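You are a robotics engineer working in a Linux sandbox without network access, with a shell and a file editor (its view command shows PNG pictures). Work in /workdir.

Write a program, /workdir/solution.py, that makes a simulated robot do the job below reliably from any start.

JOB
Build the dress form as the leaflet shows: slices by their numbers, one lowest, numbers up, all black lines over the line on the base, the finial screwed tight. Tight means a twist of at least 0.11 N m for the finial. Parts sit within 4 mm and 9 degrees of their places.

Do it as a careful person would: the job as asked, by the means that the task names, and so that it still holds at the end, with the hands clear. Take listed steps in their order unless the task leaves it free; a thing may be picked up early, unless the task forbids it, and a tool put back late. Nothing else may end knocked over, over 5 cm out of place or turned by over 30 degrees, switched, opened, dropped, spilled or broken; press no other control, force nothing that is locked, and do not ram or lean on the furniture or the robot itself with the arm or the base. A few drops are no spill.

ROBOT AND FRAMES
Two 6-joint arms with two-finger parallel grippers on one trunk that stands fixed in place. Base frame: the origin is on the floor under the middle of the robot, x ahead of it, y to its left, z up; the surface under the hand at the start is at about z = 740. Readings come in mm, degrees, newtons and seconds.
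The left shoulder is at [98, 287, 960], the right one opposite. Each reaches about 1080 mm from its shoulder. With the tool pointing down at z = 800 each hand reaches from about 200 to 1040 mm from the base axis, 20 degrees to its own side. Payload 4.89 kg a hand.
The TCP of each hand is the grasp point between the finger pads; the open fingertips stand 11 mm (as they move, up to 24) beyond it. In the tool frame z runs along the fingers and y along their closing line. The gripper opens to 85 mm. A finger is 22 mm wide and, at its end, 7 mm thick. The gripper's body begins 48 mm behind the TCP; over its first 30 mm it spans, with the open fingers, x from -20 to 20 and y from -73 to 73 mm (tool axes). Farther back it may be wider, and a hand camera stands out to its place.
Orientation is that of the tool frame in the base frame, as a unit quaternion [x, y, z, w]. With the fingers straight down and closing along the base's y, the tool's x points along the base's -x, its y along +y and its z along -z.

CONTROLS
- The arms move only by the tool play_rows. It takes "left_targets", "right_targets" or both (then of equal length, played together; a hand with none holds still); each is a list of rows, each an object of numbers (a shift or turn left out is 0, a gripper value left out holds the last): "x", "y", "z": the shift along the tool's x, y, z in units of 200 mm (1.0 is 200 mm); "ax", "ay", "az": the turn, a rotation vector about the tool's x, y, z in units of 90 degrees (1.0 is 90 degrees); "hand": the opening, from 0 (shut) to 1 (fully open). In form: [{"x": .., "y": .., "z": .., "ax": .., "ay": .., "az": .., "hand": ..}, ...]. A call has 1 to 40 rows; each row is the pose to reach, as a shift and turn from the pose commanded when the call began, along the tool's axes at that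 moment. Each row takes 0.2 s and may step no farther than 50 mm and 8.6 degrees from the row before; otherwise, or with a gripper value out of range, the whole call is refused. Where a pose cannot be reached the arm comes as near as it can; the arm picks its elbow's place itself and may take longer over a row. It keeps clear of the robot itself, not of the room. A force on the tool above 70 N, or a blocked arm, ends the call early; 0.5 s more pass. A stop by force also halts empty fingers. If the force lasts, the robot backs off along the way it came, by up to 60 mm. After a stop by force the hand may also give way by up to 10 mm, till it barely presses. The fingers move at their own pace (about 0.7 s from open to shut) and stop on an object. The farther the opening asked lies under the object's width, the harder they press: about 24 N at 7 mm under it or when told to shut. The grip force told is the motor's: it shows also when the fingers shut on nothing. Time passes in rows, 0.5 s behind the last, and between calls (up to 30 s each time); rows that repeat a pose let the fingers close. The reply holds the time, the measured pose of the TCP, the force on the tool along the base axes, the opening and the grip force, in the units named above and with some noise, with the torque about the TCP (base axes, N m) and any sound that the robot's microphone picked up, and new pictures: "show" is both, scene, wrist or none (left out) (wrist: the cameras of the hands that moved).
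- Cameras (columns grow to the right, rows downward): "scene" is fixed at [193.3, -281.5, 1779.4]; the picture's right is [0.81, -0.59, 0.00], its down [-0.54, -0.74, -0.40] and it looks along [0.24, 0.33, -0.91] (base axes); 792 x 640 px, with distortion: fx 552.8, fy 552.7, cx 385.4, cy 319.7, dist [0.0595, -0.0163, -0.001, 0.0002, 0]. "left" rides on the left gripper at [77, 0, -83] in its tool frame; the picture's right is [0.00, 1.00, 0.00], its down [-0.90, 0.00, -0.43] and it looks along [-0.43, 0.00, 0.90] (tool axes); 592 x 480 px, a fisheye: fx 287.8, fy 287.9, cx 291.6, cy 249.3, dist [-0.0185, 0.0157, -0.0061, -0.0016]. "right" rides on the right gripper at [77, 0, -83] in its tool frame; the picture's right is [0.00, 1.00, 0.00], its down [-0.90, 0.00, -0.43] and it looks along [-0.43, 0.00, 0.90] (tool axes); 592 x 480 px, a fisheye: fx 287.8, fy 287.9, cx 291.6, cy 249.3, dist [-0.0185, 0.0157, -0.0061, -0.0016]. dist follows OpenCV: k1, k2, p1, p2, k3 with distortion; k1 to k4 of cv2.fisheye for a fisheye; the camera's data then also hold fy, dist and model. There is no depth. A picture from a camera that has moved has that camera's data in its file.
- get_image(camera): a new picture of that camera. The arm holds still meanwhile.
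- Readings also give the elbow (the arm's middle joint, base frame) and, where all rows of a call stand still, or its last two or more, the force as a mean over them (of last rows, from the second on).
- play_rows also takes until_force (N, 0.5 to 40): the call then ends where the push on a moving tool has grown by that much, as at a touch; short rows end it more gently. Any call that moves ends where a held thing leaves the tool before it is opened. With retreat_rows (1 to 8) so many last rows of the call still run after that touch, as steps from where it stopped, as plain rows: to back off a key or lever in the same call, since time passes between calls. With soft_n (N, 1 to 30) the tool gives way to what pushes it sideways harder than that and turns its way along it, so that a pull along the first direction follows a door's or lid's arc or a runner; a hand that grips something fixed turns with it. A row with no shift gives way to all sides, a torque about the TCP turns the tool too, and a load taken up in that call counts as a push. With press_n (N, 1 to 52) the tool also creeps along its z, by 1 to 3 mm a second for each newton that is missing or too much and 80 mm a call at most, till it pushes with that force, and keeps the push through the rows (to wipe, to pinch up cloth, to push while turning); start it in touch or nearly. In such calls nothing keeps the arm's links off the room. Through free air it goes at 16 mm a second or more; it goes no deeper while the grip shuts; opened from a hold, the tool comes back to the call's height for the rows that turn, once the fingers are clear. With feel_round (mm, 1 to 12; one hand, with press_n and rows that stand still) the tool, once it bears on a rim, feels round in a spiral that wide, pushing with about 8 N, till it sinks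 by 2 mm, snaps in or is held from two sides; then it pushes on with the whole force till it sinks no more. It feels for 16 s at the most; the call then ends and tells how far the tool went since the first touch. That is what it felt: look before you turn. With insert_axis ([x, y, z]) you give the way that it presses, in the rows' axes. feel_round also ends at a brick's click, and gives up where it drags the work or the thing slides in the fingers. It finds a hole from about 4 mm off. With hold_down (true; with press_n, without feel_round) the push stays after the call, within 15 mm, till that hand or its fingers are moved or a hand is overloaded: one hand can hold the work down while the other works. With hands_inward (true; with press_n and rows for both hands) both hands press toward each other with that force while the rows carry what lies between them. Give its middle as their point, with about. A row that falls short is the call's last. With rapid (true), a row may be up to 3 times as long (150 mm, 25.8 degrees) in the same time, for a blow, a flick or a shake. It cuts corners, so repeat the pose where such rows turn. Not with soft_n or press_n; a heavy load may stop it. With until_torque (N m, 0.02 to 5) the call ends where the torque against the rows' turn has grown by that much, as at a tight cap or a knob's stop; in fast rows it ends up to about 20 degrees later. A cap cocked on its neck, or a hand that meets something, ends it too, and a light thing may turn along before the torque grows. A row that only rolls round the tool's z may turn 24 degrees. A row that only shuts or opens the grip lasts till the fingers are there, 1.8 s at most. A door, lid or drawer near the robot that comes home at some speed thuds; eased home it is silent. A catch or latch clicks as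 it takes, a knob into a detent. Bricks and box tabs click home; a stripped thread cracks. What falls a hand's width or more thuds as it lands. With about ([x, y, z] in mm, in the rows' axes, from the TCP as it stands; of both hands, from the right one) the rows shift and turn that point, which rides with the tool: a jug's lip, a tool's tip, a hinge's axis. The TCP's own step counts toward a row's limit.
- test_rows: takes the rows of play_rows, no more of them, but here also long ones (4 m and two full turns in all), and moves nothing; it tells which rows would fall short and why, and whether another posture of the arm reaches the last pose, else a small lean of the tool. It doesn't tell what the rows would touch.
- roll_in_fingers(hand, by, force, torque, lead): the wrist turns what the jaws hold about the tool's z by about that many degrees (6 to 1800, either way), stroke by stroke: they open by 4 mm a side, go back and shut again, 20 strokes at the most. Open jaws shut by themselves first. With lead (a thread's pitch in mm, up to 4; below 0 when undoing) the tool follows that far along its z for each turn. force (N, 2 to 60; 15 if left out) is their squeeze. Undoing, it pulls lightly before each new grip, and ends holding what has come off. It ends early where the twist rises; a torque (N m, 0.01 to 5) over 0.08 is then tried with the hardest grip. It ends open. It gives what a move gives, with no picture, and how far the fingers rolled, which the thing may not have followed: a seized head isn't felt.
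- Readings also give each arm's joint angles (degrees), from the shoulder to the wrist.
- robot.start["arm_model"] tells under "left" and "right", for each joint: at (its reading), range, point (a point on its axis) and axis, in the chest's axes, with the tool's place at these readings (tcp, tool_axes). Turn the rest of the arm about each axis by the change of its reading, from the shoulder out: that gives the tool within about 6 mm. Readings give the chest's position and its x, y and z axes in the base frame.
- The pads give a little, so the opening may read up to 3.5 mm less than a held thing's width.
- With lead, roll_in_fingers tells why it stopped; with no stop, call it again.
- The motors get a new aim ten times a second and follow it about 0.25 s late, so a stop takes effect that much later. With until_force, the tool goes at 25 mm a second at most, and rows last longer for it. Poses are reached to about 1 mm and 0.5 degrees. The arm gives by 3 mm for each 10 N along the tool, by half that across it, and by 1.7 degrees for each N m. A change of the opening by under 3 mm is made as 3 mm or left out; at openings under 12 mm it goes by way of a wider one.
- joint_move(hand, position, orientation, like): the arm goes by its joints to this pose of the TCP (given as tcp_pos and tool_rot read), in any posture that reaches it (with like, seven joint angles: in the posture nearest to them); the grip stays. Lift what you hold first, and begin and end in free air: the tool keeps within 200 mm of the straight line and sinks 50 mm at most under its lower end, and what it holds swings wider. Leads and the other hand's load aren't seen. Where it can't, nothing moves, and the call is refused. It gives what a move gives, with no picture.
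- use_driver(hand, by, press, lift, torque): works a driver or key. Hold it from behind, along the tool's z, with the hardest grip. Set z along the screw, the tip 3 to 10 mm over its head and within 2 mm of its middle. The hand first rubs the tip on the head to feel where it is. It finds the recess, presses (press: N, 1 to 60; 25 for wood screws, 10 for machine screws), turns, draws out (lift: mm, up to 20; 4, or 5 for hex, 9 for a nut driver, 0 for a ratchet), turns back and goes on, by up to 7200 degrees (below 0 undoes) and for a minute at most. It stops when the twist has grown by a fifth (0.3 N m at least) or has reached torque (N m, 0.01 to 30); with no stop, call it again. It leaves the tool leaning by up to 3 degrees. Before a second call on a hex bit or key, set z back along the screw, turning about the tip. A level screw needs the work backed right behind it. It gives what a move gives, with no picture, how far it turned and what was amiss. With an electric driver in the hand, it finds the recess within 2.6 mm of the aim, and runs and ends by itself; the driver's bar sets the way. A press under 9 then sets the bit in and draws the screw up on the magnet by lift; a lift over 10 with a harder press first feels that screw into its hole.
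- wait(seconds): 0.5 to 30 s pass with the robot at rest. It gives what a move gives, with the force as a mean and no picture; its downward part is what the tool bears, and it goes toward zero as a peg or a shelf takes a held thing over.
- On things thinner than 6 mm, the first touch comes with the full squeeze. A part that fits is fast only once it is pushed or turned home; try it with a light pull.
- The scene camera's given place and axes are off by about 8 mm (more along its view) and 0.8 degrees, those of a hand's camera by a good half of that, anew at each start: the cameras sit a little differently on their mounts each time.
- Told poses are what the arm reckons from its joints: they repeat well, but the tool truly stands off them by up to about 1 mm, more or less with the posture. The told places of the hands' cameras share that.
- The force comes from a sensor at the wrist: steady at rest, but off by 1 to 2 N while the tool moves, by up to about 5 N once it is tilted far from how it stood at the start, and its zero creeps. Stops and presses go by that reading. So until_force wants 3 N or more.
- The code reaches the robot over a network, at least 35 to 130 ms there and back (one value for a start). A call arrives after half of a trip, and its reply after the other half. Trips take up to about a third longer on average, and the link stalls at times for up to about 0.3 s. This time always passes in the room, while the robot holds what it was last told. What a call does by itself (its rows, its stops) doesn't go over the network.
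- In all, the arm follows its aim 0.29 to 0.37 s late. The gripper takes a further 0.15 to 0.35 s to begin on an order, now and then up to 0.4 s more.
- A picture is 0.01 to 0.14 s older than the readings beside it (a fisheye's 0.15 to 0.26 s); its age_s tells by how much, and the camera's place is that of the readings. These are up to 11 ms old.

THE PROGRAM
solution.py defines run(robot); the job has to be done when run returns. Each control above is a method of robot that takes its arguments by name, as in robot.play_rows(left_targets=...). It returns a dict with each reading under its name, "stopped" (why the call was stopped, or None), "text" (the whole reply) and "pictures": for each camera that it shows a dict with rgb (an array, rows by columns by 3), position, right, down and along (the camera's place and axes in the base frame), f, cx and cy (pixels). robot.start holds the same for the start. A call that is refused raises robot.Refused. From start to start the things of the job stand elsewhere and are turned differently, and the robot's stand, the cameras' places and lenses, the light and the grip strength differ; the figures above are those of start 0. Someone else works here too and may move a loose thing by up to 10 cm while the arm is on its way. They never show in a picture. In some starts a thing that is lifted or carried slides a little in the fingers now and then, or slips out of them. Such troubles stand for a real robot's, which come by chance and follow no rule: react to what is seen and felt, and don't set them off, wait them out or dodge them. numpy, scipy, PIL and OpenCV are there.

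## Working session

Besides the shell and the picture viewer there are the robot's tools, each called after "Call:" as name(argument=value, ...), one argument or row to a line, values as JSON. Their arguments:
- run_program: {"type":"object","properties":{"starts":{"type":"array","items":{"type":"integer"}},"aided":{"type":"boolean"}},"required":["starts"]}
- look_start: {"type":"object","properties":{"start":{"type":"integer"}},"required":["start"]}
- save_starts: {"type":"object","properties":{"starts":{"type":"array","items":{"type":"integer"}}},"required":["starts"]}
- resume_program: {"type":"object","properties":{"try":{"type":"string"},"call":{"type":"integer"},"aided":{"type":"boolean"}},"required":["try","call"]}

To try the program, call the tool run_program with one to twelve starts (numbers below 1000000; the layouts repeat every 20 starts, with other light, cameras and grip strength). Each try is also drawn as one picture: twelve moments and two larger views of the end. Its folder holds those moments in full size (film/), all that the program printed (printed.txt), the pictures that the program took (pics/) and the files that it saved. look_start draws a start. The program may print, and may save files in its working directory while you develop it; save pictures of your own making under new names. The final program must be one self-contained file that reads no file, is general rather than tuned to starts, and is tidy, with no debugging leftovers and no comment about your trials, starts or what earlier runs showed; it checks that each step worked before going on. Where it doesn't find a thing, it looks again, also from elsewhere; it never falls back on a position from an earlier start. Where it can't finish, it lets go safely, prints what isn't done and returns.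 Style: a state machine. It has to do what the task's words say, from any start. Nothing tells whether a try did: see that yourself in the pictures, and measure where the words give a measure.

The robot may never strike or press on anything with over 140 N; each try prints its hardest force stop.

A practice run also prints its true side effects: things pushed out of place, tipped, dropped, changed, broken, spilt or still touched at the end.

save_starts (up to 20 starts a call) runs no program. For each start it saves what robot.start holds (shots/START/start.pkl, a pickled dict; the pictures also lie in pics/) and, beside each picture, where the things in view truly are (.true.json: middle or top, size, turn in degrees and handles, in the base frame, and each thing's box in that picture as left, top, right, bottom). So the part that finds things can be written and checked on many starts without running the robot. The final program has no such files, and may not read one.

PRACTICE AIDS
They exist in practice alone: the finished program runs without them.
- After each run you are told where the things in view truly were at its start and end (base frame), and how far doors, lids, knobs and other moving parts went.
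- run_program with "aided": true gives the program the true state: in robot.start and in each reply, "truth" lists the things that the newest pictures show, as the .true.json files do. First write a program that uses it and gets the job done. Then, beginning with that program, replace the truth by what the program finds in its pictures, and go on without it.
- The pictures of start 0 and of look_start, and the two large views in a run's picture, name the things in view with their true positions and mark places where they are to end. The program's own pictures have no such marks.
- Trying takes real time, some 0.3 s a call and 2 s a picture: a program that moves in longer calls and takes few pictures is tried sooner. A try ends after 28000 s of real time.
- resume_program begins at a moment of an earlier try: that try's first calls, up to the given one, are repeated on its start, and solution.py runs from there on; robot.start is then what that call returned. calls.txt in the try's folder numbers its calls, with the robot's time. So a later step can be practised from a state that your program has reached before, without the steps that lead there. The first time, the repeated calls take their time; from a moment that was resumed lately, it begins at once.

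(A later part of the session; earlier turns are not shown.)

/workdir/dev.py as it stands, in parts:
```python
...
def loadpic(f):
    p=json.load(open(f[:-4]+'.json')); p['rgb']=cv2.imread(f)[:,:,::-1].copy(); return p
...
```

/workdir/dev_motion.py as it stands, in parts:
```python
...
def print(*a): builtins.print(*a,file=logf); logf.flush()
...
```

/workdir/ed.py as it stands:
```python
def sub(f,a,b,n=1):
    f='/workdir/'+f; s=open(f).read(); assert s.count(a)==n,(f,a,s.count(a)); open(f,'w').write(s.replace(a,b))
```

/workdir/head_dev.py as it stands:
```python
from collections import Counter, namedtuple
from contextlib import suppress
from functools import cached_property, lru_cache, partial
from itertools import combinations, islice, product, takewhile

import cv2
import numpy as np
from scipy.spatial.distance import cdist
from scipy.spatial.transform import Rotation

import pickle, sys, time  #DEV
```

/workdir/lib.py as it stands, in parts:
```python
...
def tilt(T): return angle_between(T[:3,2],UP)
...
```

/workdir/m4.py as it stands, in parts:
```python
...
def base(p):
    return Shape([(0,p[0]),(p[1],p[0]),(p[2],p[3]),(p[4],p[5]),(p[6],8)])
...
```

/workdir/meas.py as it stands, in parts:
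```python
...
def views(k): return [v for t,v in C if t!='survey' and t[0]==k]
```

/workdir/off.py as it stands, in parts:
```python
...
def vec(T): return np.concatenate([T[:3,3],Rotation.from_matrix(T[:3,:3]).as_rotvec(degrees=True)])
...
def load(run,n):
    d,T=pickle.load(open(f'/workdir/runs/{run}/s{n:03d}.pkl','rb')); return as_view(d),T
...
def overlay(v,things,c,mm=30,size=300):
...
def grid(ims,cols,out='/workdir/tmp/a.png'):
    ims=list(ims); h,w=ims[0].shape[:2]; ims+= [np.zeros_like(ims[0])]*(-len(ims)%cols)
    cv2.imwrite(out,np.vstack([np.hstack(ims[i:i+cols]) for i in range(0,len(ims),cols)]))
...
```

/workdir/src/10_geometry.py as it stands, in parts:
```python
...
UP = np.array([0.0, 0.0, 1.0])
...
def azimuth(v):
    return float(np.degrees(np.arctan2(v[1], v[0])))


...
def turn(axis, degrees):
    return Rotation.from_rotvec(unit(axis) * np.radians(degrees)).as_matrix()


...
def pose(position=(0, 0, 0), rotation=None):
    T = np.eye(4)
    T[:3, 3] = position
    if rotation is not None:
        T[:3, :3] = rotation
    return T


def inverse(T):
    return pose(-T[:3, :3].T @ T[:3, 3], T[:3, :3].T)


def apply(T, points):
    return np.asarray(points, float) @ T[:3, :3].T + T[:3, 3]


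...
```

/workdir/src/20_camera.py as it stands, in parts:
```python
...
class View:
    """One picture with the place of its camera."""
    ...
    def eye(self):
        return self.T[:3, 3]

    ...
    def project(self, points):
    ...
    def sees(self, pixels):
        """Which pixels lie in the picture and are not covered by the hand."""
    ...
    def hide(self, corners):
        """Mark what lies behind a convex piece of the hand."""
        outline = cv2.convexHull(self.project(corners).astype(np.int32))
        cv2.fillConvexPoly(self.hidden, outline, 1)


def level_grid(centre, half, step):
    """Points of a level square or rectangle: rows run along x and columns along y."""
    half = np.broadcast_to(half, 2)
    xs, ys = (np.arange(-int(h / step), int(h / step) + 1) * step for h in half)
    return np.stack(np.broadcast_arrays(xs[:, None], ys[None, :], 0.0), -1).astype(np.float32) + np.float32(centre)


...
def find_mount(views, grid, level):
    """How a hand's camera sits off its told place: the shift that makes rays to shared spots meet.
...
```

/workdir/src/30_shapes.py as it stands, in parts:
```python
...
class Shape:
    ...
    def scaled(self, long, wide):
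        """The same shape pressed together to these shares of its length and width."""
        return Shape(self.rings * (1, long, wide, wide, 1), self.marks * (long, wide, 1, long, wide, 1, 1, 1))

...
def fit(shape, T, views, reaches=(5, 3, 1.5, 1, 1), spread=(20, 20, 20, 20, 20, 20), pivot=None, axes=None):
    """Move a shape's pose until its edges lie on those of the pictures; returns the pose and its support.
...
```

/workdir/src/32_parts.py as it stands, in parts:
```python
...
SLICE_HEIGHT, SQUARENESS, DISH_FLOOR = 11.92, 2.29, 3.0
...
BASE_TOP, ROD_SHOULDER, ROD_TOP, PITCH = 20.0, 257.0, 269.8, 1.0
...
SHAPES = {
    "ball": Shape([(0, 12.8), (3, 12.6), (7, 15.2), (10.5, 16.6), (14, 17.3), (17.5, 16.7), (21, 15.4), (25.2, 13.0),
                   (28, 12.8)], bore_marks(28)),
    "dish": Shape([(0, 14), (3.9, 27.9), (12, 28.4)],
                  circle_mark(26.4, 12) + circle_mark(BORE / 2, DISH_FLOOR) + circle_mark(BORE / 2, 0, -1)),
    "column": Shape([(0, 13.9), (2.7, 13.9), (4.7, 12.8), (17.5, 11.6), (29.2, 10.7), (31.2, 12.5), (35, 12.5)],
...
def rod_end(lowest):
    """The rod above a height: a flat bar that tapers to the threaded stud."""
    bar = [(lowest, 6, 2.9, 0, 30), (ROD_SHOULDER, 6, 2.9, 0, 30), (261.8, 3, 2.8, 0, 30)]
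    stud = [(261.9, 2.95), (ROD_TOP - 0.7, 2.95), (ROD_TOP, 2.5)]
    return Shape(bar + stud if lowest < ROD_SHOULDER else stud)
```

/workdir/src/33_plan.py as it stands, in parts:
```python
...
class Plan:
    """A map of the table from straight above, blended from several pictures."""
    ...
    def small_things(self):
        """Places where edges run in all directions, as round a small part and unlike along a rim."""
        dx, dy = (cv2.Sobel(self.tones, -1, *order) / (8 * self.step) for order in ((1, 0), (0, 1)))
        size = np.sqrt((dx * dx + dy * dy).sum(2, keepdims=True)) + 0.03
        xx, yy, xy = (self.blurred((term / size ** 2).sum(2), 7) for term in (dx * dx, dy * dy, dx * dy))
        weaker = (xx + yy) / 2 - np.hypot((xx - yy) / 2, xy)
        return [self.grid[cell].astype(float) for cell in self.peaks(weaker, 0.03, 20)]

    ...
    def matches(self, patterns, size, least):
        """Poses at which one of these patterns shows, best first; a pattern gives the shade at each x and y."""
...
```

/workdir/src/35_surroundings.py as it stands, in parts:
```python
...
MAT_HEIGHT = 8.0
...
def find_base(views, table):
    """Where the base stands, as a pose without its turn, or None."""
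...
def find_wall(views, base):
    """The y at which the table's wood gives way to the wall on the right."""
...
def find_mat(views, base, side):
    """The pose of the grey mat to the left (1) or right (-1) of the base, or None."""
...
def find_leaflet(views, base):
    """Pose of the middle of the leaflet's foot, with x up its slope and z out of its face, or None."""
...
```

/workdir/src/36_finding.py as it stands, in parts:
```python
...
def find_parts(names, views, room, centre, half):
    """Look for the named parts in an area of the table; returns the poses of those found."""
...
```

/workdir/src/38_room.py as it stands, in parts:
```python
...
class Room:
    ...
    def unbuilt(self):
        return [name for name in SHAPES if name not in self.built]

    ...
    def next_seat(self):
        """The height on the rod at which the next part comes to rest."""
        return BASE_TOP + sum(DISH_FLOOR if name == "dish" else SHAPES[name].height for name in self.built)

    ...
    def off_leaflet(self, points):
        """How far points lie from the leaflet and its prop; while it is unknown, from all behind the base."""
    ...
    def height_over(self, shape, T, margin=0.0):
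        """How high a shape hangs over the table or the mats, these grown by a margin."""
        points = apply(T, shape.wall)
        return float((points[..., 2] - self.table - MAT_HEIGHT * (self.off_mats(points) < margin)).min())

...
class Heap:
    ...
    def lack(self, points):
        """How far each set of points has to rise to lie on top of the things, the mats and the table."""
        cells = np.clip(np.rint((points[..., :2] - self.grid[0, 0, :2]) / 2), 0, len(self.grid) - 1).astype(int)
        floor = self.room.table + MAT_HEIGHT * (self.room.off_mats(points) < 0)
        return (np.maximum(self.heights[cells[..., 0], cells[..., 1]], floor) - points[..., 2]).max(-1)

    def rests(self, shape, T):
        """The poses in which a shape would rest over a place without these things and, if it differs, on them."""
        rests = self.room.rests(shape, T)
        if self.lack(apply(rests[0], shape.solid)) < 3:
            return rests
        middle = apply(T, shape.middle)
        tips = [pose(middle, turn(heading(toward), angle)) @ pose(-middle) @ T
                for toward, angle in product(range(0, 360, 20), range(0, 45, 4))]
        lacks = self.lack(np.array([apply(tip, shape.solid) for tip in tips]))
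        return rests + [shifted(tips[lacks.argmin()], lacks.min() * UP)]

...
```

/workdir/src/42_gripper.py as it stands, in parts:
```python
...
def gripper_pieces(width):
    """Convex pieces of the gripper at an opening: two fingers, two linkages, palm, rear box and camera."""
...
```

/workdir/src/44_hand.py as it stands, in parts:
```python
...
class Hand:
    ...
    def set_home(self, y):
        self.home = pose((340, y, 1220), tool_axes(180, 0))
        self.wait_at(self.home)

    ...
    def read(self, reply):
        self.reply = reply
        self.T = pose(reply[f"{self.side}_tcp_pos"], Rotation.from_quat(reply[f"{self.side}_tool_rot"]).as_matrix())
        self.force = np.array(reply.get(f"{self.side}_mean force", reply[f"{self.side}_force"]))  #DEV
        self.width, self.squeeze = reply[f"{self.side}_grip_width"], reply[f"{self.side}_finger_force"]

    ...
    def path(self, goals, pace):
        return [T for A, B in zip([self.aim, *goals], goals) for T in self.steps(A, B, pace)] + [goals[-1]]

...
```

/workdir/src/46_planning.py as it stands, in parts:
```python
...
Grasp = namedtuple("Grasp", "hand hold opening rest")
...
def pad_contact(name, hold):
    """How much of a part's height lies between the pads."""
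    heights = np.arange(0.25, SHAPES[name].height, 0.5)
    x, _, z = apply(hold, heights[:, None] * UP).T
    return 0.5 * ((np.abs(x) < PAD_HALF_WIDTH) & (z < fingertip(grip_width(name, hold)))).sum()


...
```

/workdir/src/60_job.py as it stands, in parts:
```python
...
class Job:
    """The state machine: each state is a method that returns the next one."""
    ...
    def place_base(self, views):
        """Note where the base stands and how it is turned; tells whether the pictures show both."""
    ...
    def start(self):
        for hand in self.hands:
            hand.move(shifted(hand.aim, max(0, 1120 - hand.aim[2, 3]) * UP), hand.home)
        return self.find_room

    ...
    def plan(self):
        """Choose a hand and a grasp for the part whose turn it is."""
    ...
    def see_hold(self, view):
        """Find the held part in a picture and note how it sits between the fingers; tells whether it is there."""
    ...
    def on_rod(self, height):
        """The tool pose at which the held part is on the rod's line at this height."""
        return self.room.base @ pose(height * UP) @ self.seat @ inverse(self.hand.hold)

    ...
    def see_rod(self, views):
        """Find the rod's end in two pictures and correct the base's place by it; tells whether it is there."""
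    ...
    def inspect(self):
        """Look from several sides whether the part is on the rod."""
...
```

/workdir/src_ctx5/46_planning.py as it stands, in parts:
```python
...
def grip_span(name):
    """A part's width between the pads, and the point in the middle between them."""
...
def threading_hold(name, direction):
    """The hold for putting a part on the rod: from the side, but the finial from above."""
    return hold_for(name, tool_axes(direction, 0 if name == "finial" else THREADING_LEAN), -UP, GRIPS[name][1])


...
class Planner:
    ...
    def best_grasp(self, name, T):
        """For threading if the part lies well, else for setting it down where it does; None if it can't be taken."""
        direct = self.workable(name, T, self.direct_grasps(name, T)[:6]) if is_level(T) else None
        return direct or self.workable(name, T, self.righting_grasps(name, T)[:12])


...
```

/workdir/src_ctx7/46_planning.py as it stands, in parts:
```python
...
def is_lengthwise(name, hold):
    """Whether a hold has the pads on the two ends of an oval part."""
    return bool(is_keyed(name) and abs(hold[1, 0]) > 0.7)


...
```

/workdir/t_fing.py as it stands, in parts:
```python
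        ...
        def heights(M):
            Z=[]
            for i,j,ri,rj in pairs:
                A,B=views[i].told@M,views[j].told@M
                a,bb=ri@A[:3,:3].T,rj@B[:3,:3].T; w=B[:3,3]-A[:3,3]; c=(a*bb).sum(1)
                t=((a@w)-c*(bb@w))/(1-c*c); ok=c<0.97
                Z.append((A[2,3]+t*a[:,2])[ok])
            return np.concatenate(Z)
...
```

```bash
cd /workdir && cat > t70.py <<'EOF'
from off import *
import off
P='/workdir/runs/024_start204/pics/'
def view(n,width=85):
    v=View(loadpic(P+n+'.png')); return v
import json
print(json.load(open(P+'458_right.json')))
print(open('/workdir/src/20_camera.py').read()[:2600])
EOF
python3 t70.py
```

```text
{'position': [373.4, -95.7, 1153.8], 'right': [-0.2683, -0.9633, 0.0015], 'down': [-0.8376, 0.2325, -0.4943], 'along': [0.4758, -0.1339, -0.8693], 'f': 287.8, 'cx': 291.6, 'cy': 249.3, 'fy': 287.9, 'dist': [-0.0185, 0.0157, -0.0061, -0.0016], 'model': 'fisheye', 'age_s': 0.208}
# ----------------------------------------------------------------------------- cameras

class View:
    """One picture with the place of its camera."""

    def __init__(self, picture):
        self.rgb = np.ascontiguousarray(picture["rgb"], np.uint8)
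        self.told = pose(picture["position"], Rotation.from_matrix(
            np.column_stack([picture["right"], picture["down"], picture["along"]])).as_matrix())
        self.T = self.told
        self.focal = np.array([picture["f"], picture.get("fy", picture["f"])])
        self.centre = np.array([picture["cx"], picture["cy"]])
        self.dist = np.array(picture.get("dist", np.zeros(5)), float)
        self.fisheye = picture.get("model") == "fisheye"
        self.hidden = np.zeros(self.rgb.shape[:2], np.uint8)

    @property
    def eye(self):
        return self.T[:3, 3]

    @cached_property
    def tones(self):
        """Logarithmic colours: a shadow shifts the three channels alike."""
        return np.log(cv2.GaussianBlur(self.rgb.astype(np.float32), (0, 0), 0.6) + 12)

    def project(self, points):
        local = (points - self.eye) @ self.T[:3, :3]
        x, y, z = local[..., 0], local[..., 1], local[..., 2]
        d = self.dist
        if self.fisheye:
            r = np.hypot(x, y) + 1e-9
            a = np.minimum(np.arctan2(r, z), 1.4)
            a2 = a * a
            scale = a * (1 + a2 * (d[0] + a2 * (d[1] + a2 * (d[2] + a2 * d[3])))) / r
            u, v = x * scale, y * scale
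        else:
            x, y = x / np.maximum(z, 1e-3), y / np.maximum(z, 1e-3)
            r2 = np.minimum(x * x + y * y, 2.0)
            scale = 1 + r2 * (d[0] + r2 * (d[1] + r2 * d[4]))
            u = x * scale + 2 * d[2] * x * y + d[3] * (r2 + 2 * x * x)
            v = y * scale + d[2] * (r2 + 2 * y * y) + 2 * d[3] * x * y
        return np.stack([u, v], -1) * self.focal + self.centre

    def rays(self, pixels):
        """Directions of sight in the camera's own axes."""
        K = np.array([[self.focal[0], 0, self.centre[0]], [0, self.focal[1], self.centre[1]], [0, 0, 1]])
        undo = cv2.fisheye.undistortPoints if self.fisheye else cv2.undistortPoints
        flat = undo(np.asarray(pixels, float).reshape(-1, 1, 2), K, self.dist).reshape(-1, 2)
        return unit(np.column_stack([flat, np.ones(len(flat))]))

    def sees(self, pixels):
        """Which pixels lie in the picture and are not covered by the hand."""
        height, width = self.hidden.shape
        u, v = pixels[..., 0], pixels[..., 1]
        framed = (u > 2) & (v > 2) & (u < width - 3) & (v < height - 3)
        if self.fishe
```

Call:
save_starts(
  starts=[204],
)

```text
shots/204: start.pkl, pics/000_scene.true.json, pics/000_right.true.json, pics/000_left.true.json
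```

```bash
cd /workdir && cp -r src src_ctx9 && cat src/35_surroundings.py | sed -n '1,110p'; cat src/33_plan.py; cat dev.py | head -40
```

```text
# ----------------------------------------------------------------------------- finding the base and its surroundings

MAT_HEIGHT = 8.0
MAT_HALF = np.array([160.0, 150.0, MAT_HEIGHT])
LEAFLET_WIDTH, LEAFLET_LENGTH = 420.0, 300.0


def find_base(views, table):
    """Where the base stands, as a pose without its turn, or None."""
    plans = [Plan([view], (600, 0, table + 12), (400, 450), 2.5) for view in views]
    radius = np.linalg.norm(level_grid((0, 0, 0), 80, plans[0].step), axis=2)
    disc, rim = np.float32(radius < BASE.radius - 4), np.float32((radius > BASE.radius + 4) & (radius < 80))
    scores = np.array([cv2.filter2D(np.float32(plan.tinted("brown")), -1, disc / disc.sum() - rim / rim.sum())
                       for plan in plans])
    cell = np.unravel_index((np.maximum(scores, 0) ** 2).sum(0).argmax(), scores.shape[1:])
    note('base scores', scores[:, cell[0], cell[1]])  #DEV
    if scores[:, cell[0], cell[1]].max() < 0.5:
        return None
    T = pose((*plans[0].grid[cell][:2], table))
    return fit(BASE, T, best_views(views, T[:3, 3], 6), (10, 6, 3, 2, 1), (20, 20, 0.01, 0.01, 0.01, 0.01))[0]


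def find_line(base, views):
    """The direction of the dark line between two white ones on the base, and how well it shows."""
    angles, radii = np.arange(0, 360, 0.5), np.arange(26, 52, 2.0)
    out = np.array([heading(a) for a in angles])[:, None]
    middle = base[:3, 3] + out * radii[:, None] + np.interp(radii, *BASE.rings[:0:-1, 1::-1].T)[:, None] * UP
    score, count = np.zeros(len(angles)), np.zeros(len(angles))
    for view in views:
        tones, valid = view.plan(np.stack([middle + np.cross(UP, out) * side for side in (-8, -3.5, 0, 3.5, 8)]))
        blue, valid = tones[..., 2], valid.all(0)
        stripes = np.minimum(blue[1] - (blue[0] + blue[2]) / 2, blue[3] - (blue[4] + blue[2]) / 2)
        score += (stripes * valid).sum(1)
        count += valid.sum(1)
    score /= count + len(radii) / 2
    return float(angles[score.argmax()]), float(score.max())


def find_wall(views, base):
    """The y at which the table's wood gives way to the wall on the right."""
    plan = Plan(views, base[:3, 3] + (-30, -600, 0), (200, 250), 2.5)
    yellow = np.ma.masked_array(plan.blurred(plan.yellow, 3), cv2.erode(np.uint8(plan.valid), plan.disc(20)) == 0)
    step = np.ma.median(yellow[:, 8:] - yellow[:, :-8], axis=0).filled(0)
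    step[(~yellow.mask[:, :-8]).mean(0) < 0.3] = 0
    return float(plan.grid[0, np.argmax(step > 0.5 * step.max()) + 10, 1])


def find_mat(views, base, side):
    """The pose of the grey mat to the left (1) or right (-1) of the base, or None."""
    plan = Plan(views, base[:3, 3] + (-50, 300 * side, MAT_HEIGHT), (270, 280), 4.0)
    grey = plan.valid & (plan.yellow < np.percentile(plan.yellow[plan.valid], 12) + 0.07)
    spots, yaws = level_grid((0, 0, 0), 240, plan.step), np.arange(-90, 90, 3)
    beyond = [(np.abs(spots @ turn(UP, yaw)) - MAT_HALF)[..., :2].max(2) for yaw in yaws]
    scores = np.array([cv2.filter2D(np.float32(grey), -1, np.float32(2 * (out < 0) - (out < 20)) / (out < 0).sum(),
                                    borderType=cv2.BORDER_CONSTANT) for out in beyond])
    yaw, row, column = np.unravel_index(scores.argmax(), scores.shape)
    T = pose((*plan.grid[row, column, :2], base[2, 3]), turn(UP, yaws[yaw]))
    felt = Shape([(0, 0.1), (0.1, 0.1)], box_mark(-156, 156, -146, 146, MAT_HEIGHT, -1))
    T, quality = fit(felt, T, best_views(views, T[:3, 3], 5), (12, 6, 3, 2), (20, 20, 0.01, 0.01, 0.01, 5))
    note('mat', side, round(scores.max(), 2), round(quality, 2))  #DEV
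    return T if scores.max() > 0.4 and quality > 0.15 else None


def raised_spots(views):
    """Places of marks that two views show alike."""
    sift = cv2.SIFT_create(900)
    features = [sift.detectAndCompute(cv2.cvtColor(view.rgb, cv2.COLOR_RGB2GRAY), 1 - view.hidden) for view in views]
    spots = [np.zeros((0, 3))]
    for (a, (keys_a, marks_a)), (b, (keys_b, marks_b)) in combinations(zip(views, features), 2):
        if min(len(keys_a), len(keys_b)) < 10:
            continue
        found = [m for m, n in cv2.BFMatcher().knnMatch(marks_a, marks_b, k=2) if m.distance < 0.7 * n.distance]
        if found:
            u = a.rays([keys_a[m.queryIdx].pt for m in found]) @ a.T[:3, :3].T
            v = b.rays([keys_b[m.trainIdx].pt for m in found]) @ b.T[:3, :3].T
            normal, met = np.cross(u, v), meeting(a.eye, u, b.eye, v)
            good = (np.abs(unit(normal) @ (b.eye - a.eye)) < 2) & (np.linalg.norm(normal, axis=1) > 0.15)
            spots.append(met[good & (((met - a.eye) * u).sum(1) > 80)])
    return np.concatenate(spots)


def find_leaflet(views, base):
    """Pose of the middle of the leaflet's foot, with x up its slope and z out of its face, or None."""
    spots = raised_spots(views)
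    offsets = spots - base[:3, 3]
    spots = spots[(offsets[:, 0] > 80) & (offsets[:, 0] < 500) & (offsets[:, 2] > 20) & (offsets[:, 2] < 330)]
    if len(spots) < 20:
        return None
    corners = spots[np.random.default_rng(0).integers(len(spots), size=(3, 600))]
    normals = unit(np.cross(corners[1] - corners[0], corners[2] - corners[0]))
    on_plane = np.abs(normals @ spots.T - (normals * corners[0]).sum(1)[:, None]) < 4
    votes = on_plane.sum(1) * (np.abs(normals[:, 0]) > 0.5)
    if votes.max() < 15:
        return None
    spots = spots[on_plane[votes.argmax()]]
    normal = np.linalg.svd(spots - spots.mean(0), full_matrices=False)[2][2]
    normal *= -np.sign(normal[0])
    across = unit(np.cross(normal, UP))
    slope = np.cross(across, normal)
    foot = spots.mean(0) - slope * (spots.mean(0)[2] - base[2, 3]) / slope[2]
    T = pose(foot, np.column_stack([slope, across, normal]))
    sheet = apply(T, level_grid((70, 0, 0), (55, LEAFLET_WIDTH), 3.0))
    plans = [view.plan(sheet) for view in views]
    seen = [np.ma.masked_array(tones[..., 1] - tones[..., 2], ~valid) for tones, valid in plans]
    yellow = np.ma.median(np.ma.concatenate(seen), axis=0).filled(0.25)
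    width = int(LEAFLET_WIDTH / 3)
    middle = (np.convolve(yellow, np.ones(width), "valid").argmin() + width / 2) * 3 - LEAFLET_WIDTH
    return T @ pose((0, middle, 0))


# ----------------------------------------------------------------------------- the table from above

def best_views(views, point, count):
    """The pictures that show a place from nearest and most steeply."""
    around = point + np.array([[0, 0, 0], [15, 0, 0], [-15, 0, 0], [0, 15, 0], [0, -15, 0]])
    seeing = [view for view in views if view.sees(view.project(around)).all()]
    return sorted(seeing, key=lambda view: -(view.eye - point)[2] / np.linalg.norm(view.eye - point) ** 2.5)[:count]


class Plan:
    """A map of the table from straight above, blended from several pictures."""

    def __init__(self, views, centre, half, step=1.0):
        self.grid, self.step = level_grid(centre, half, step), step
        total, weights = np.zeros(self.grid.shape, np.float32), np.zeros(self.grid.shape[:2], np.float32)
        for view in views:
            tones, valid = view.plan(self.grid)
            sight = np.float32(view.eye) - self.grid
            steep = sight[..., 2] / np.linalg.norm(sight, axis=2)
            inset = cv2.distanceTransform((valid & (steep > 0.55)).astype(np.uint8), cv2.DIST_L2, 3)
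            weight = np.minimum(inset / (25 / step), 1) ** 2 * steep ** 12 * (300 / sight[..., 2]) ** 2
            total += tones * weight[..., None]
            weights += weight
        self.valid = weights > 1e-5
        self.tones = total / np.maximum(weights, 1e-9)[..., None]
        self.tones[~self.valid] = 5.0
        self.red, self.yellow = self.tones[..., 0] - self.tones[..., 1], self.tones[..., 1] - self.tones[..., 2]

    def blurred(self, image, size):
        return cv2.GaussianBlur(image, (0, 0), size / self.step)

    def disc(self, diameter):
        return cv2.getStructuringElement(cv2.MORPH_ELLIPSE, (int(diameter / self.step) | 1,) * 2)

    def tinted(self, tint):
        if tint == "brown":
            return self.blurred(self.red - 0.55 * self.yellow, 1.5) > 0.085
        return (self.blurred(self.yellow, 1.5) > 0.52) & (self.blurred(self.red, 1.5) > 0.08)

    def blobs(self, mask, thinnest):
        """Middle, area and long direction of each patch of a mask."""
        mask = cv2.morphologyEx(mask.astype(np.uint8), cv2.MORPH_CLOSE, self.disc(7))
        outlines = cv2.findContours(mask, cv2.RETR_EXTERNAL, cv2.CHAIN_APPROX_SIMPLE)[0]
        mask = cv2.morphologyEx(cv2.drawContours(mask, outlines, -1, 1, -1), cv2.MORPH_OPEN, self.disc(thinnest))
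        count, labels = cv2.connectedComponents(mask)
        for label in range(1, count):
            points = self.grid[labels == label].astype(float)
            longest = np.linalg.eigh(np.cov(points[:, :2].T))[1][:, 1]
            yield points.mean(0), len(points) * self.step ** 2, azimuth(longest)

    def peaks(self, score, least, apart):
        """Cells where a score is highest within its surroundings, best first."""
        score = np.where(cv2.erode(self.valid.astype(np.uint8), self.disc(20)) > 0, score, 0).astype(np.float32)
        cells = np.argwhere((score >= cv2.dilate(score, self.disc(2 * apart))) & (score > least))
        return sorted(map(tuple, cells), key=lambda cell: -score[cell])

    def small_things(self):
        """Places where edges run in all directions, as round a small part and unlike along a rim."""
        dx, dy = (cv2.Sobel(self.tones, -1, *order) / (8 * self.step) for order in ((1, 0), (0, 1)))
        size = np.sqrt((dx * dx + dy * dy).sum(2, keepdims=True)) + 0.03
        xx, yy, xy = (self.blurred((term / size ** 2).sum(2), 7) for term in (dx * dx, dy * dy, dx * dy))
        weaker = (xx + yy) / 2 - np.hypot((xx - yy) / 2, xy)
        return [self.grid[cell].astype(float) for cell in self.peaks(weaker, 0.03, 20)]

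    def bores(self):
        """Places where a dark hole shows in a light ring."""
        radius = np.linalg.norm(level_grid((0, 0, 0), 12, self.step), axis=2)
        hole, ring = np.float32(radius < 5.5), np.float32((radius > 8) & (radius < 11.5))
        blue = self.tones[..., 2]
        darker = [cv2.filter2D(blue, -1, half / half.sum() - hole / hole.sum())
                  for half in (np.triu(ring), np.tril(ring), np.triu(ring)[::-1], np.tril(ring)[::-1])]
        return [self.grid[cell].astype(float) for cell in self.peaks(np.min(darker, axis=0), 0.05, 15)]

    def matches(self, patterns, size, least):
        """Poses at which one of these patterns shows, best first; a pattern gives the shade at each x and y."""
        image = self.tones[..., 1:].mean(2)
        image -= self.blurred(image, 6)
        spots = level_grid((0, 0, 0), 27, self.step)
        scores, yaws = np.zeros_like(image), np.zeros(image.shape)
        for pattern, yaw in product(patterns, range(0, 360, 15)):
            shades = np.float32(pattern(spots @ heading(yaw), spots @ heading(yaw + 90)))
            shades = self.blurred(shades, 0.9) - self.blurred(shades, 6)
            score = cv2.filter2D(image, -1, shades / np.linalg.norm(shades))
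            yaws[score > scores] = yaw
            scores = np.maximum(scores, score)
        scores /= np.sqrt(cv2.filter2D(image ** 2, -1, np.float32(self.disc(size))) + 1.5 / self.step ** 2)
        return [pose(self.grid[cell], turn(UP, yaws[cell])) for cell in self.peaks(scores, least, 20)]


def slot_pattern(x, y):
    """The underside of a slice: nothing but the slot."""
    return -0.6 * ((np.abs(x) < SLOT_LENGTH / 2) & (np.abs(y) < SLOT_WIDTH / 2))


def top_pattern(number, x, y):
    """The top of a slice: slot, white label and black line."""
    x0, x1, y0, y1 = label_box(number)
    label = (x > x0) & (x < x1) & (y > y0) & (y < y1)
    digits = (np.abs(x - (x0 + x1) / 2) < 0.22 * (x1 - x0)) & (np.abs(y) < 0.7 * y1)
    line = (np.abs(x) < 1.5) & (y < -5) & (y > -y1 - 9)
    return slot_pattern(x, y) + 0.5 * label - 0.6 * digits - line


import json, pickle, glob, numpy as np, cv2
from mont import mont
def loadpic(f):
    p=json.load(open(f[:-4]+'.json')); p['rgb']=cv2.imread(f)[:,:,::-1].copy(); return p
def start(s): return pickle.load(open(f'/workdir/shots/{s}/start.pkl','rb'))
def truth(s):
    seen={}
    for c in ['scene','left','right']:
        for t in json.load(open(f'/workdir/shots/{s}/pics/000_{c}.true.json'))['things']: seen[(t['name'],tuple(t['centre']))]=t
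    return list(seen.values())
def proj(p,P):
    R=np.array([p['right'],p['down'],p['along']]); c=(P-np.array(p['position']))@R.T
    x,y,z=c[...,0],c[...,1],c[...,2]; d=p['dist']
    if p['model']=='fisheye':
        r=np.hypot(x,y)+1e-9; t=np.arctan2(r,z); t2=t*t
        s=t*(1+t2*(d[0]+t2*(d[1]+t2*(d[2]+t2*d[3]))))/r; u,v=x*s,y*s
        u=np.where(t<1.15,u,-9)
    else:
        z=np.maximum(z,1e-3); x=x/z;y=y/z; r2=np.minimum(x*x+y*y,2); s=1+r2*(d[0]+r2*(d[1]+r2*d[4]))
        u=x*s+2*d[2]*x*y+d[3]*(r2+2*x*x); v=y*s+d[2]*(r2+2*y*y)+2*d[3]*x*y
    return np.stack([p['f']*u+p['cx'],p['fy']*v+p['cy']],-1)
def ortho(p,x0,x1,y0,y1,z,res):
    xs=np.arange(x1,x0,-res); ys=np.arange(y1,y0,-res)
    P=np.stack(np.broadcast_arrays(xs[:,None],ys[None],z),-1).astype(float); uv=proj(p,P).astype(np.float32)
    return cv2.remap(p['rgb'],uv[...,0],uv[...,1],cv2.INTER_LINEAR)
```

```bash
cd /workdir && cat > r204.py <<'EOF'
from off import *
import off, json
P='/workdir/runs/024_start204/pics/'
st=dev.start(204)
class F(Fake):
    def __init__(s): s.start=st
job=Job(F()); H={h.side:h for h in job.hands}
CAM={s:inverse(H[s].T)@View(st['pictures'][s]).told for s in H}
FILES={int(os.path.basename(f)[:3]):f for f in glob.glob(P+'*.png') if 'scene' not in f}
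def look(n,width=85):
    f=FILES[n]; side=f.split('_')[-1][:-4]; v=View(loadpic(f)); v.T=v.told@H[side].mount; v.tool=v.told@inverse(CAM[side]); v.n=n
    for piece in gripper_pieces(width)[:5]: v.hide(apply(v.tool,piece))
    v.hidden=cv2.dilate(v.hidden,np.ones((7,7))); return v
def rng(a,b): return [look(n) for n in sorted(FILES) if a<=n<=b]
room=job.room
if os.path.exists('/workdir/tmp/room204.pkl'):
    d,ms=pickle.load(open('/workdir/tmp/room204.pkl','rb')); room.__dict__.update(d)
    for h,m in zip(job.hands,ms): h.mount=m
else:
    vs=rng(5,6); room.base=find_base(vs+[View(loadpic(P+'004_scene.png'))],740); room.wall=find_wall(vs,room.base)
    for h,(a,b) in zip(job.hands,((12,36),(43,67))):
        grid_=level_grid(room.base[:3,3]+(0,-220*h.arm.mirror[1],MAT_HEIGHT),(270,330),1.0)
        h.mount,ag=find_mount(rng(a,b),grid_,740+MAT_HEIGHT+SLICE_HEIGHT); print(vec(h.mount),ag)
    vs=rng(12,67); job.place_base(vs); room.mats=[find_mat(vs,room.base,s) for s in (1,-1)]; room.leaflet=find_leaflet(vs,room.base)
    room.loose=find_parts(room.unbuilt(),vs,room,room.base[:3,3],(280,560))
    pickle.dump((room.__dict__,[h.mount for h in job.hands]),open('/workdir/tmp/room204.pkl','wb'))
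job.hands[1].set_home(np.clip(room.wall+230,-480,-320))
for name in list(SHAPES)[:11]:
    room.built[name]=pose(room.next_seat()*UP); room.loose.pop(name,None)
room.loose.pop('slice 8',None)
EOF
cat > t70.py <<'EOF'
from r204 import *
print('base',vec(room.base),'leaflet',vec(room.leaflet),tilt(room.leaflet),room.wall)
for n,T in room.loose.items(): print(n,vec(T))
off.DEBUG=True
hand=job.hand=H['right']; views=[look(458,44),look(460,44)]
hand.T=views[1].tool; hand.width=44.0; hand.part='slice 8'
for d in (0,180):
    hold=threading_hold('slice 8',d)
    if (hand.T@hold)[0,0]>0: break
hand.hold=hold; job.grasp=Grasp(hand,hold,70,None); job.seat=np.eye(4)
job.see_hold(views[1])
T=hand.T@hand.hold
for v in views: v.hide(apply(v.tool@hand.hold,SHAPES['slice 8'].wall.reshape(-1,3)))
job.see_rod(views); print(vec(room.base), vec(job.on_rod(ROD_TOP+3)))
sh=SHAPES['slice 8'].scaled(1,44/(grip_span('slice 8',False)[0]+.3))
for sp in ((2,1,0.3,0.1,0.15,1.5),(6,1,1,3,12,8),(6,3,3,10,12,8)):
    for v in (look(458,44),look(460,44)):
        T0=v.tool@hold; T1,q=fit(sh,T0,[v],(4,3,2,1,1),sp,None,T0[:3,:3]); print(sp,vec(inverse(T0)@T1),round(q,2))
v=look(473,48); T0=v.tool@hold; T1,q=fit(SHAPES['slice 8'],T0,[v],(4,3,2,1,1),(6,3,3,10,12,8),None,T0[:3,:3]); print('after',vec(inverse(T0)@T1),q)
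grid([overlay(look(460,44),[(sh,T)],T[:3,3],45,500),overlay(v,[(SHAPES['slice 8'],T1)],T1[:3,3],45,500)]+[overlay(v,[(rod_end(225),room.base)],apply(room.base,260*UP),20,500) for v in views],2)
EOF
python3 t70.py
```

```text
[ 3.07 -1.34  1.5   0.21  0.2   0.01] 1830
[-0.07  1.22 -2.08 -0.15  0.11 -0.21] 1308
base [ 463.95 -147.14  740.      0.      0.    -15.5 ] leaflet [ 605.34 -149.06  740.     -3.18  -59.73   -5.52] 59.78900113030897 -747.2344360351562
slice 10 [ 265.21 -421.02  748.      0.      0.     95.17]
slice 9 [390.63 112.7  748.     0.     0.   -72.17]
slice 11 [487.31 264.6  747.45 -13.65  -4.97 -38.85]
slice 12 [277.13  15.52 748.     0.     0.   -88.51]
finial [ 520.12 -384.28  748.     -0.     -0.   -145.  ]
cap [ 528.19 -454.09  748.      0.      0.      0.02]
neck [521.58 -38.28 744.98  24.31   0.7    0.84]
hold [-0.77  0.23  0.01 -0.    0.   -0.43] 0.46 0.46
rod (array([-0.24,  0.34]), 0.52) (array([-0.48,  0.35]), 0.51) (array([0.02, 0.33]), 0.52)
[ 463.8  -146.76  740.      0.      0.    -15.5 ] [ 453.2  -147.19 1035.55  152.46  -20.16   79.36]
(2, 1, 0.3, 0.1, 0.15, 1.5) [ 0.72 -0.23  0.01  0.   -0.   -0.38] 0.48
(2, 1, 0.3, 0.1, 0.15, 1.5) [ 0.77 -0.23  0.01  0.   -0.   -0.42] 0.46
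(6, 1, 1, 3, 12, 8) [ 1.8  -0.16  0.36  0.48 -5.38 -0.52] 0.51
(6, 1, 1, 3, 12, 8) [ 1.98 -0.13  0.3   0.66 -6.11 -0.43] 0.5
(6, 3, 3, 10, 12, 8) [ 1.33  0.93  1.36  5.98 -3.75  0.11] 0.55
(6, 3, 3, 10, 12, 8) [ 1.6   0.65  1.19  4.65 -5.01 -0.  ] 0.53
after [ 0.78  0.43  1.55  1.84 -3.27 -0.82] 0.4505719924639404
```

View /workdir/tmp/a.png

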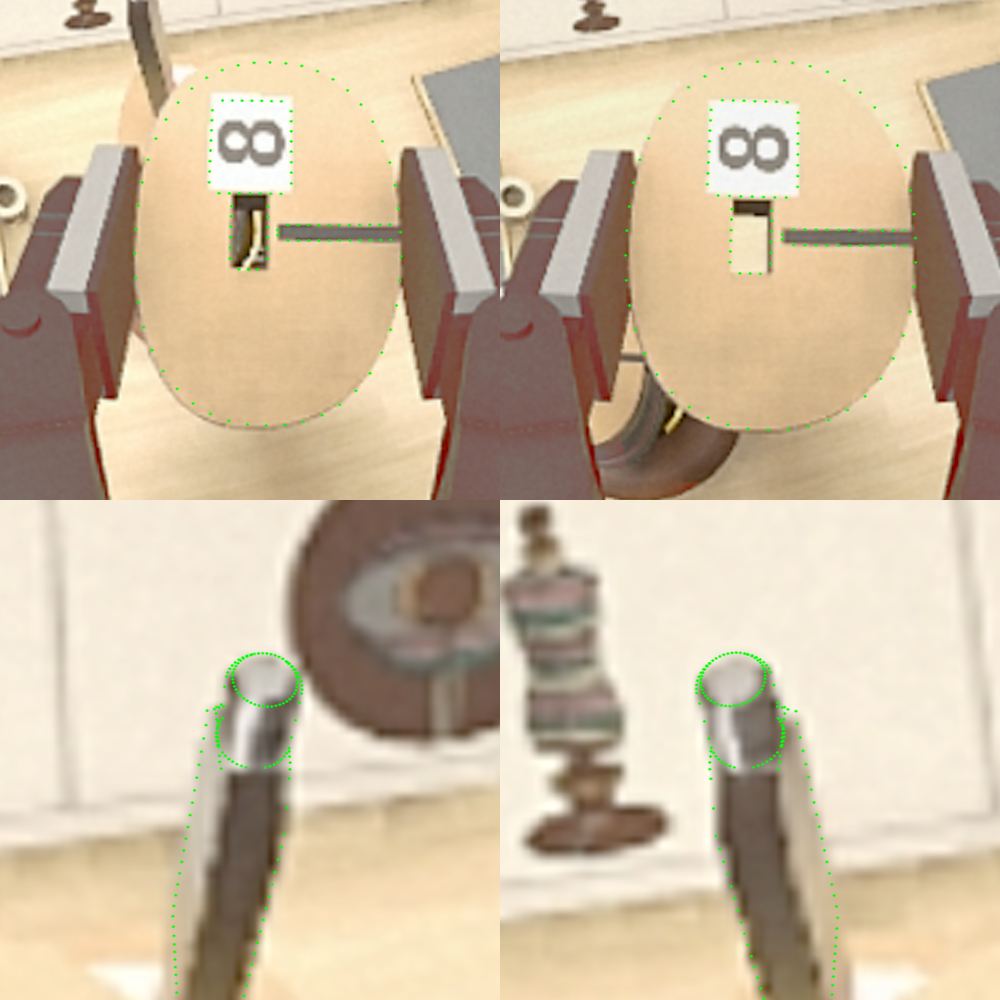

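```bash
cd /workdir && cat > t71.py <<'EOF'
from r204 import *
room.base=pose((400,-92,740),turn(UP,-13)); X=np.array([621,-40,762.])
print([(n,int(np.linalg.norm(v.eye-X)),int(v.sees(v.project(X)))) for n in sorted(FILES) if n>510 for v in [look(n)]])
for a,b in ((517,523),(528,579),(660,711)):
    vs=rng(a,b); plan=Plan(vs,np.array([464,-147,757.]),(300,600))
    tops=plan.matches([partial(top_pattern,1),partial(top_pattern,12)],44,0.3)
    print('tops',[(k,(T[:3,3]-X).round(),round(azimuth(T[:,0])),room.off_leaflet(T[:3,3]).round()) for k,T in enumerate(tops) if np.linalg.norm(T[:3,3]-X)<30])
    print('small',[(k,(p-X).round(),room.off_leaflet(p).round()) for k,p in enumerate(plan.small_things()) if np.linalg.norm(p-X)<35])
    print('slots',[(k,(T[:3,3]-X).round()) for k,T in enumerate(plan.matches([slot_pattern],28,0.3)) if np.linalg.norm(T[:3,3]-X)<30])
    if a==528: cv2.imwrite('tmp/a.png',np.clip(np.exp(plan.tones)-12,0,255).astype(np.uint8)[::-1,::-1,::-1])
EOF
python3 t71.py
```

```text
[(517, 509, 0), (520, 458, 1), (523, 434, 0), (528, 419, 1), (531, 406, 1), (534, 445, 1), (537, 475, 0), (540, 443, 1), (543, 380, 0), (546, 407, 1), (549, 395, 1), (555, 451, 0), (558, 475, 1), (561, 514, 0), (564, 484, 1), (567, 434, 0), (570, 459, 0), (573, 428, 1), (576, 312, 1), (579, 325, 1), (584, 325, 0), (588, 180, 1), (591, 179, 1), (596, 177, 1), (599, 181, 1), (602, 176, 1), (608, 185, 1), (612, 325, 0), (618, 316, 1), (622, 322, 0), (627, 422, 1), (630, 377, 0), (633, 401, 0), (638, 367, 1), (641, 375, 0), (645, 349, 0), (648, 549, 1), (651, 507, 1), (654, 502, 0), (660, 405, 1), (663, 400, 1), (666, 448, 1), (669, 458, 0), (672, 441, 1), (675, 382, 0), (678, 407, 1), (681, 391, 1), (686, 433, 1), (689, 472, 1), (692, 519, 0), (695, 494, 0), (698, 487, 1), (701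, 439, 0), (704, 460, 0), (707, 420, 1), (711, 548, 1), (714, 507, 1), (717, 501, 0), (720, 260, 1), (723, 257, 1), (727, 257, 1), (730, 548, 1), (733, 507, 1), (736, 502, 0), (739, 260, 1), (742, 258, 1), (746, 258, 1), (750, 547, 1), (753, 507, 1), (756, 501, 0), (759, 260, 1), (762, 257, 1), (766, 257, 1), (769, 548, 1), (772, 507, 1), (775, 501, 0), (778, 261, 1), (781, 257, 1), (785, 257, 1), (789, 548, 1), (792, 506, 1), (795, 502, 0), (798, 261, 1), (801, 258, 1), (805, 257, 1), (808, 547, 1), (811, 507, 1), (814, 501, 0), (817, 259, 1), (820, 257, 1), (824, 258, 1), (828, 548, 1), (831, 506, 1), (834, 501, 0), (837, 261, 1), (840, 258, 1), (844, 257, 1), (847, 548, 1), (850, 507, 1), (853, 501, 0), (856, 261, 1), (859, 258, 1), (863, 258, 1)]
tops [(4, array([-2.,  6., -5.]), 90, np.float64(7.0)), (37, array([ 18., -13.,  -5.]), -45, np.float64(-12.0))]
small [(18, array([-3.,  9., -5.]), np.float64(8.0))]
slots [(1, array([-2.,  5., -5.])), (11, array([  3., -26.,  -5.]))]
tops [(0, array([-6., -1., -5.]), 90, np.float64(10.0)), (102, array([20., -2., -5.]), -90, np.float64(-12.0)), (112, array([ 11., -26.,  -5.]), -75, np.float64(-7.0))]
small [(9, array([-5.,  6., -5.]), np.float64(10.0)), (21, array([24., -2., -5.]), np.float64(-16.0))]
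slots [(6, array([-5., -1., -5.]))]
tops [(0, array([-6., -1., -5.]), 90, np.float64(10.0)), (59, array([ 12., -26.,  -5.]), -75, np.float64(-8.0))]
small [(8, array([-6.,  7., -5.]), np.float64(11.0))]
slots [(6, array([-5., -1., -5.]))]
```

View /workdir/tmp/a.png

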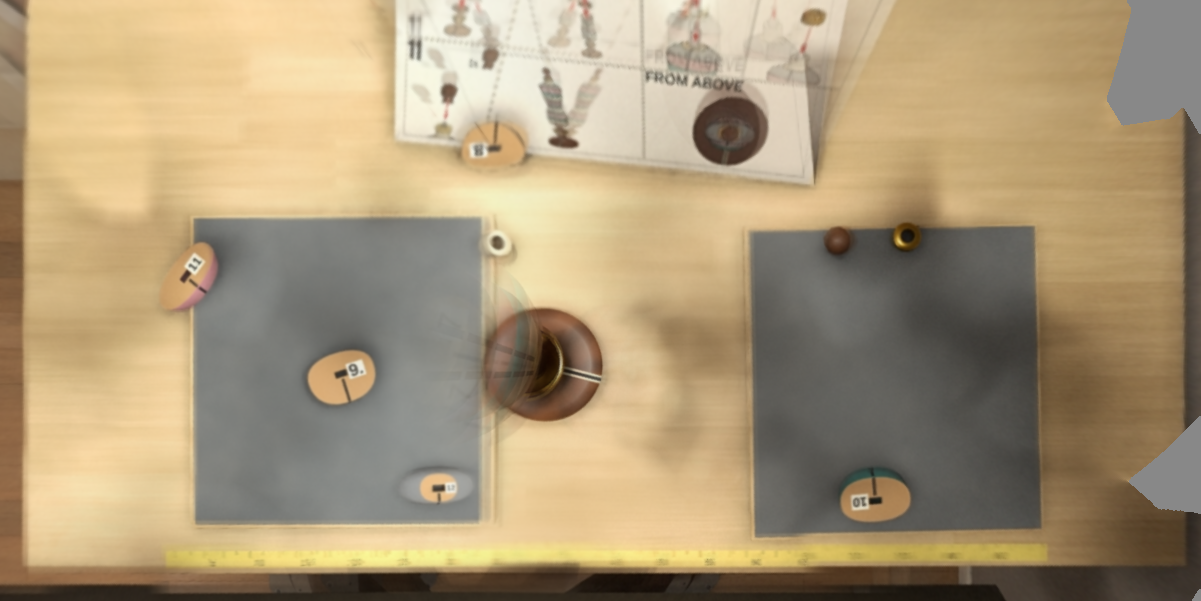

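```bash
cd /workdir && python3 - <<'EOF'
from ed import sub
import inspect; print(inspect.getsource(sub))
sub('src/38_room.py','''        """How far each set of points has to rise to lie on top of the things, the mats and the table."""''','''        """How far each set of points has to rise to lie on top of the things, the leaflet, the mats and the table."""''')
sub('src/38_room.py','''        return (np.maximum(self.heights[cells[..., 0], cells[..., 1]], floor) - points[..., 2]).max(-1)
''','''        lacks = np.maximum(self.heights[cells[..., 0], cells[..., 1]], floor) - points[..., 2]
        return np.maximum(lacks, -self.room.off_leaflet(points) / self.room.leaflet[2, 2]).max(-1)
''')
sub('src/38_room.py','range(0, 45, 4))]','range(0, 65, 4))]')
EOF
cat > t72.py <<'EOF'
from r204 import *
import off
X=np.array([621,-40,762.])
for a,b,c,h in ((517,523,(464,-147),170),(528,579,(464,-147),(300,600)),(660,711,(464,-147),(300,600)),(584,591,(616,-34),70),(596,602,(616,-34),70),(720,727,(464,-147),170)):
    room.base=pose((400,-92,740),turn(UP,-13)); room.loose.pop('slice 8',None)
    vs=rng(a,b); t=time.time(); f=find_parts(['slice 8'],vs,room,np.array(c,float),h)
    for n,T in f.items():
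        print(a,apply(T,SHAPES[n].middle)-X,round(tilt(T)),round(azimuth(T[:,0])),round(time.time()-t,1),'leaflet gap',room.off_leaflet(apply(T,SHAPES[n].wall)).min().round(1),room.height_over(SHAPES[n],T))
        room.loose[n]=T
        for B in (room.base,pose((464,-147,740),turn(UP,-15))):
            room.base=B; job.planner.checks=0
            g=job.planner.best_grasp(n,T); print('   grasp',g and (g.hand.side,round(180-tilt(T@inverse(g.hold))),round(azimuth((T@inverse(g.hold))[:,0])),tilt(g.rest),g.opening,is_lengthwise(n,g.hold),pad_contact(n,g.hold)),job.planner.checks)
    if not f: print(a,'none')
EOF
python3 t72.py
```

```text
def sub(f,a,b,n=1):
    f='/workdir/'+f; s=open(f).read(); assert s.count(a)==n,(f,a,s.count(a)); open(f,'w').write(s.replace(a,b))

517 [-5.45  3.22 -1.34] 123 -97 6.2 leaflet gap 2.5 -0.2862217544785608
   grasp None 224
   grasp None 224
528 [-2.14 -0.35 -3.48] 56 92 10.9 leaflet gap -0.4 -1.0860767209430833
   grasp None 168
   grasp None 168
660 [-2.13 -0.58 -4.21] 55 92 11.0 leaflet gap -1.0 -1.700401642969723
   grasp None 168
   grasp None 168
584 [-2.3  -0.67 -2.48] 57 92 1.2 leaflet gap 0.6 -0.1959217562748563
   grasp None 168
   grasp None 168
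596 [-2.3  -0.17 -3.23] 57 92 1.4 leaflet gap 0.2 -0.9192022231192141
   grasp None 168
   grasp None 168
720 [-2.61 -0.5  -1.52] 57 92 3.5 leaflet gap 1.3 0.7759624572620396
   grasp None 168
   grasp None 168
```

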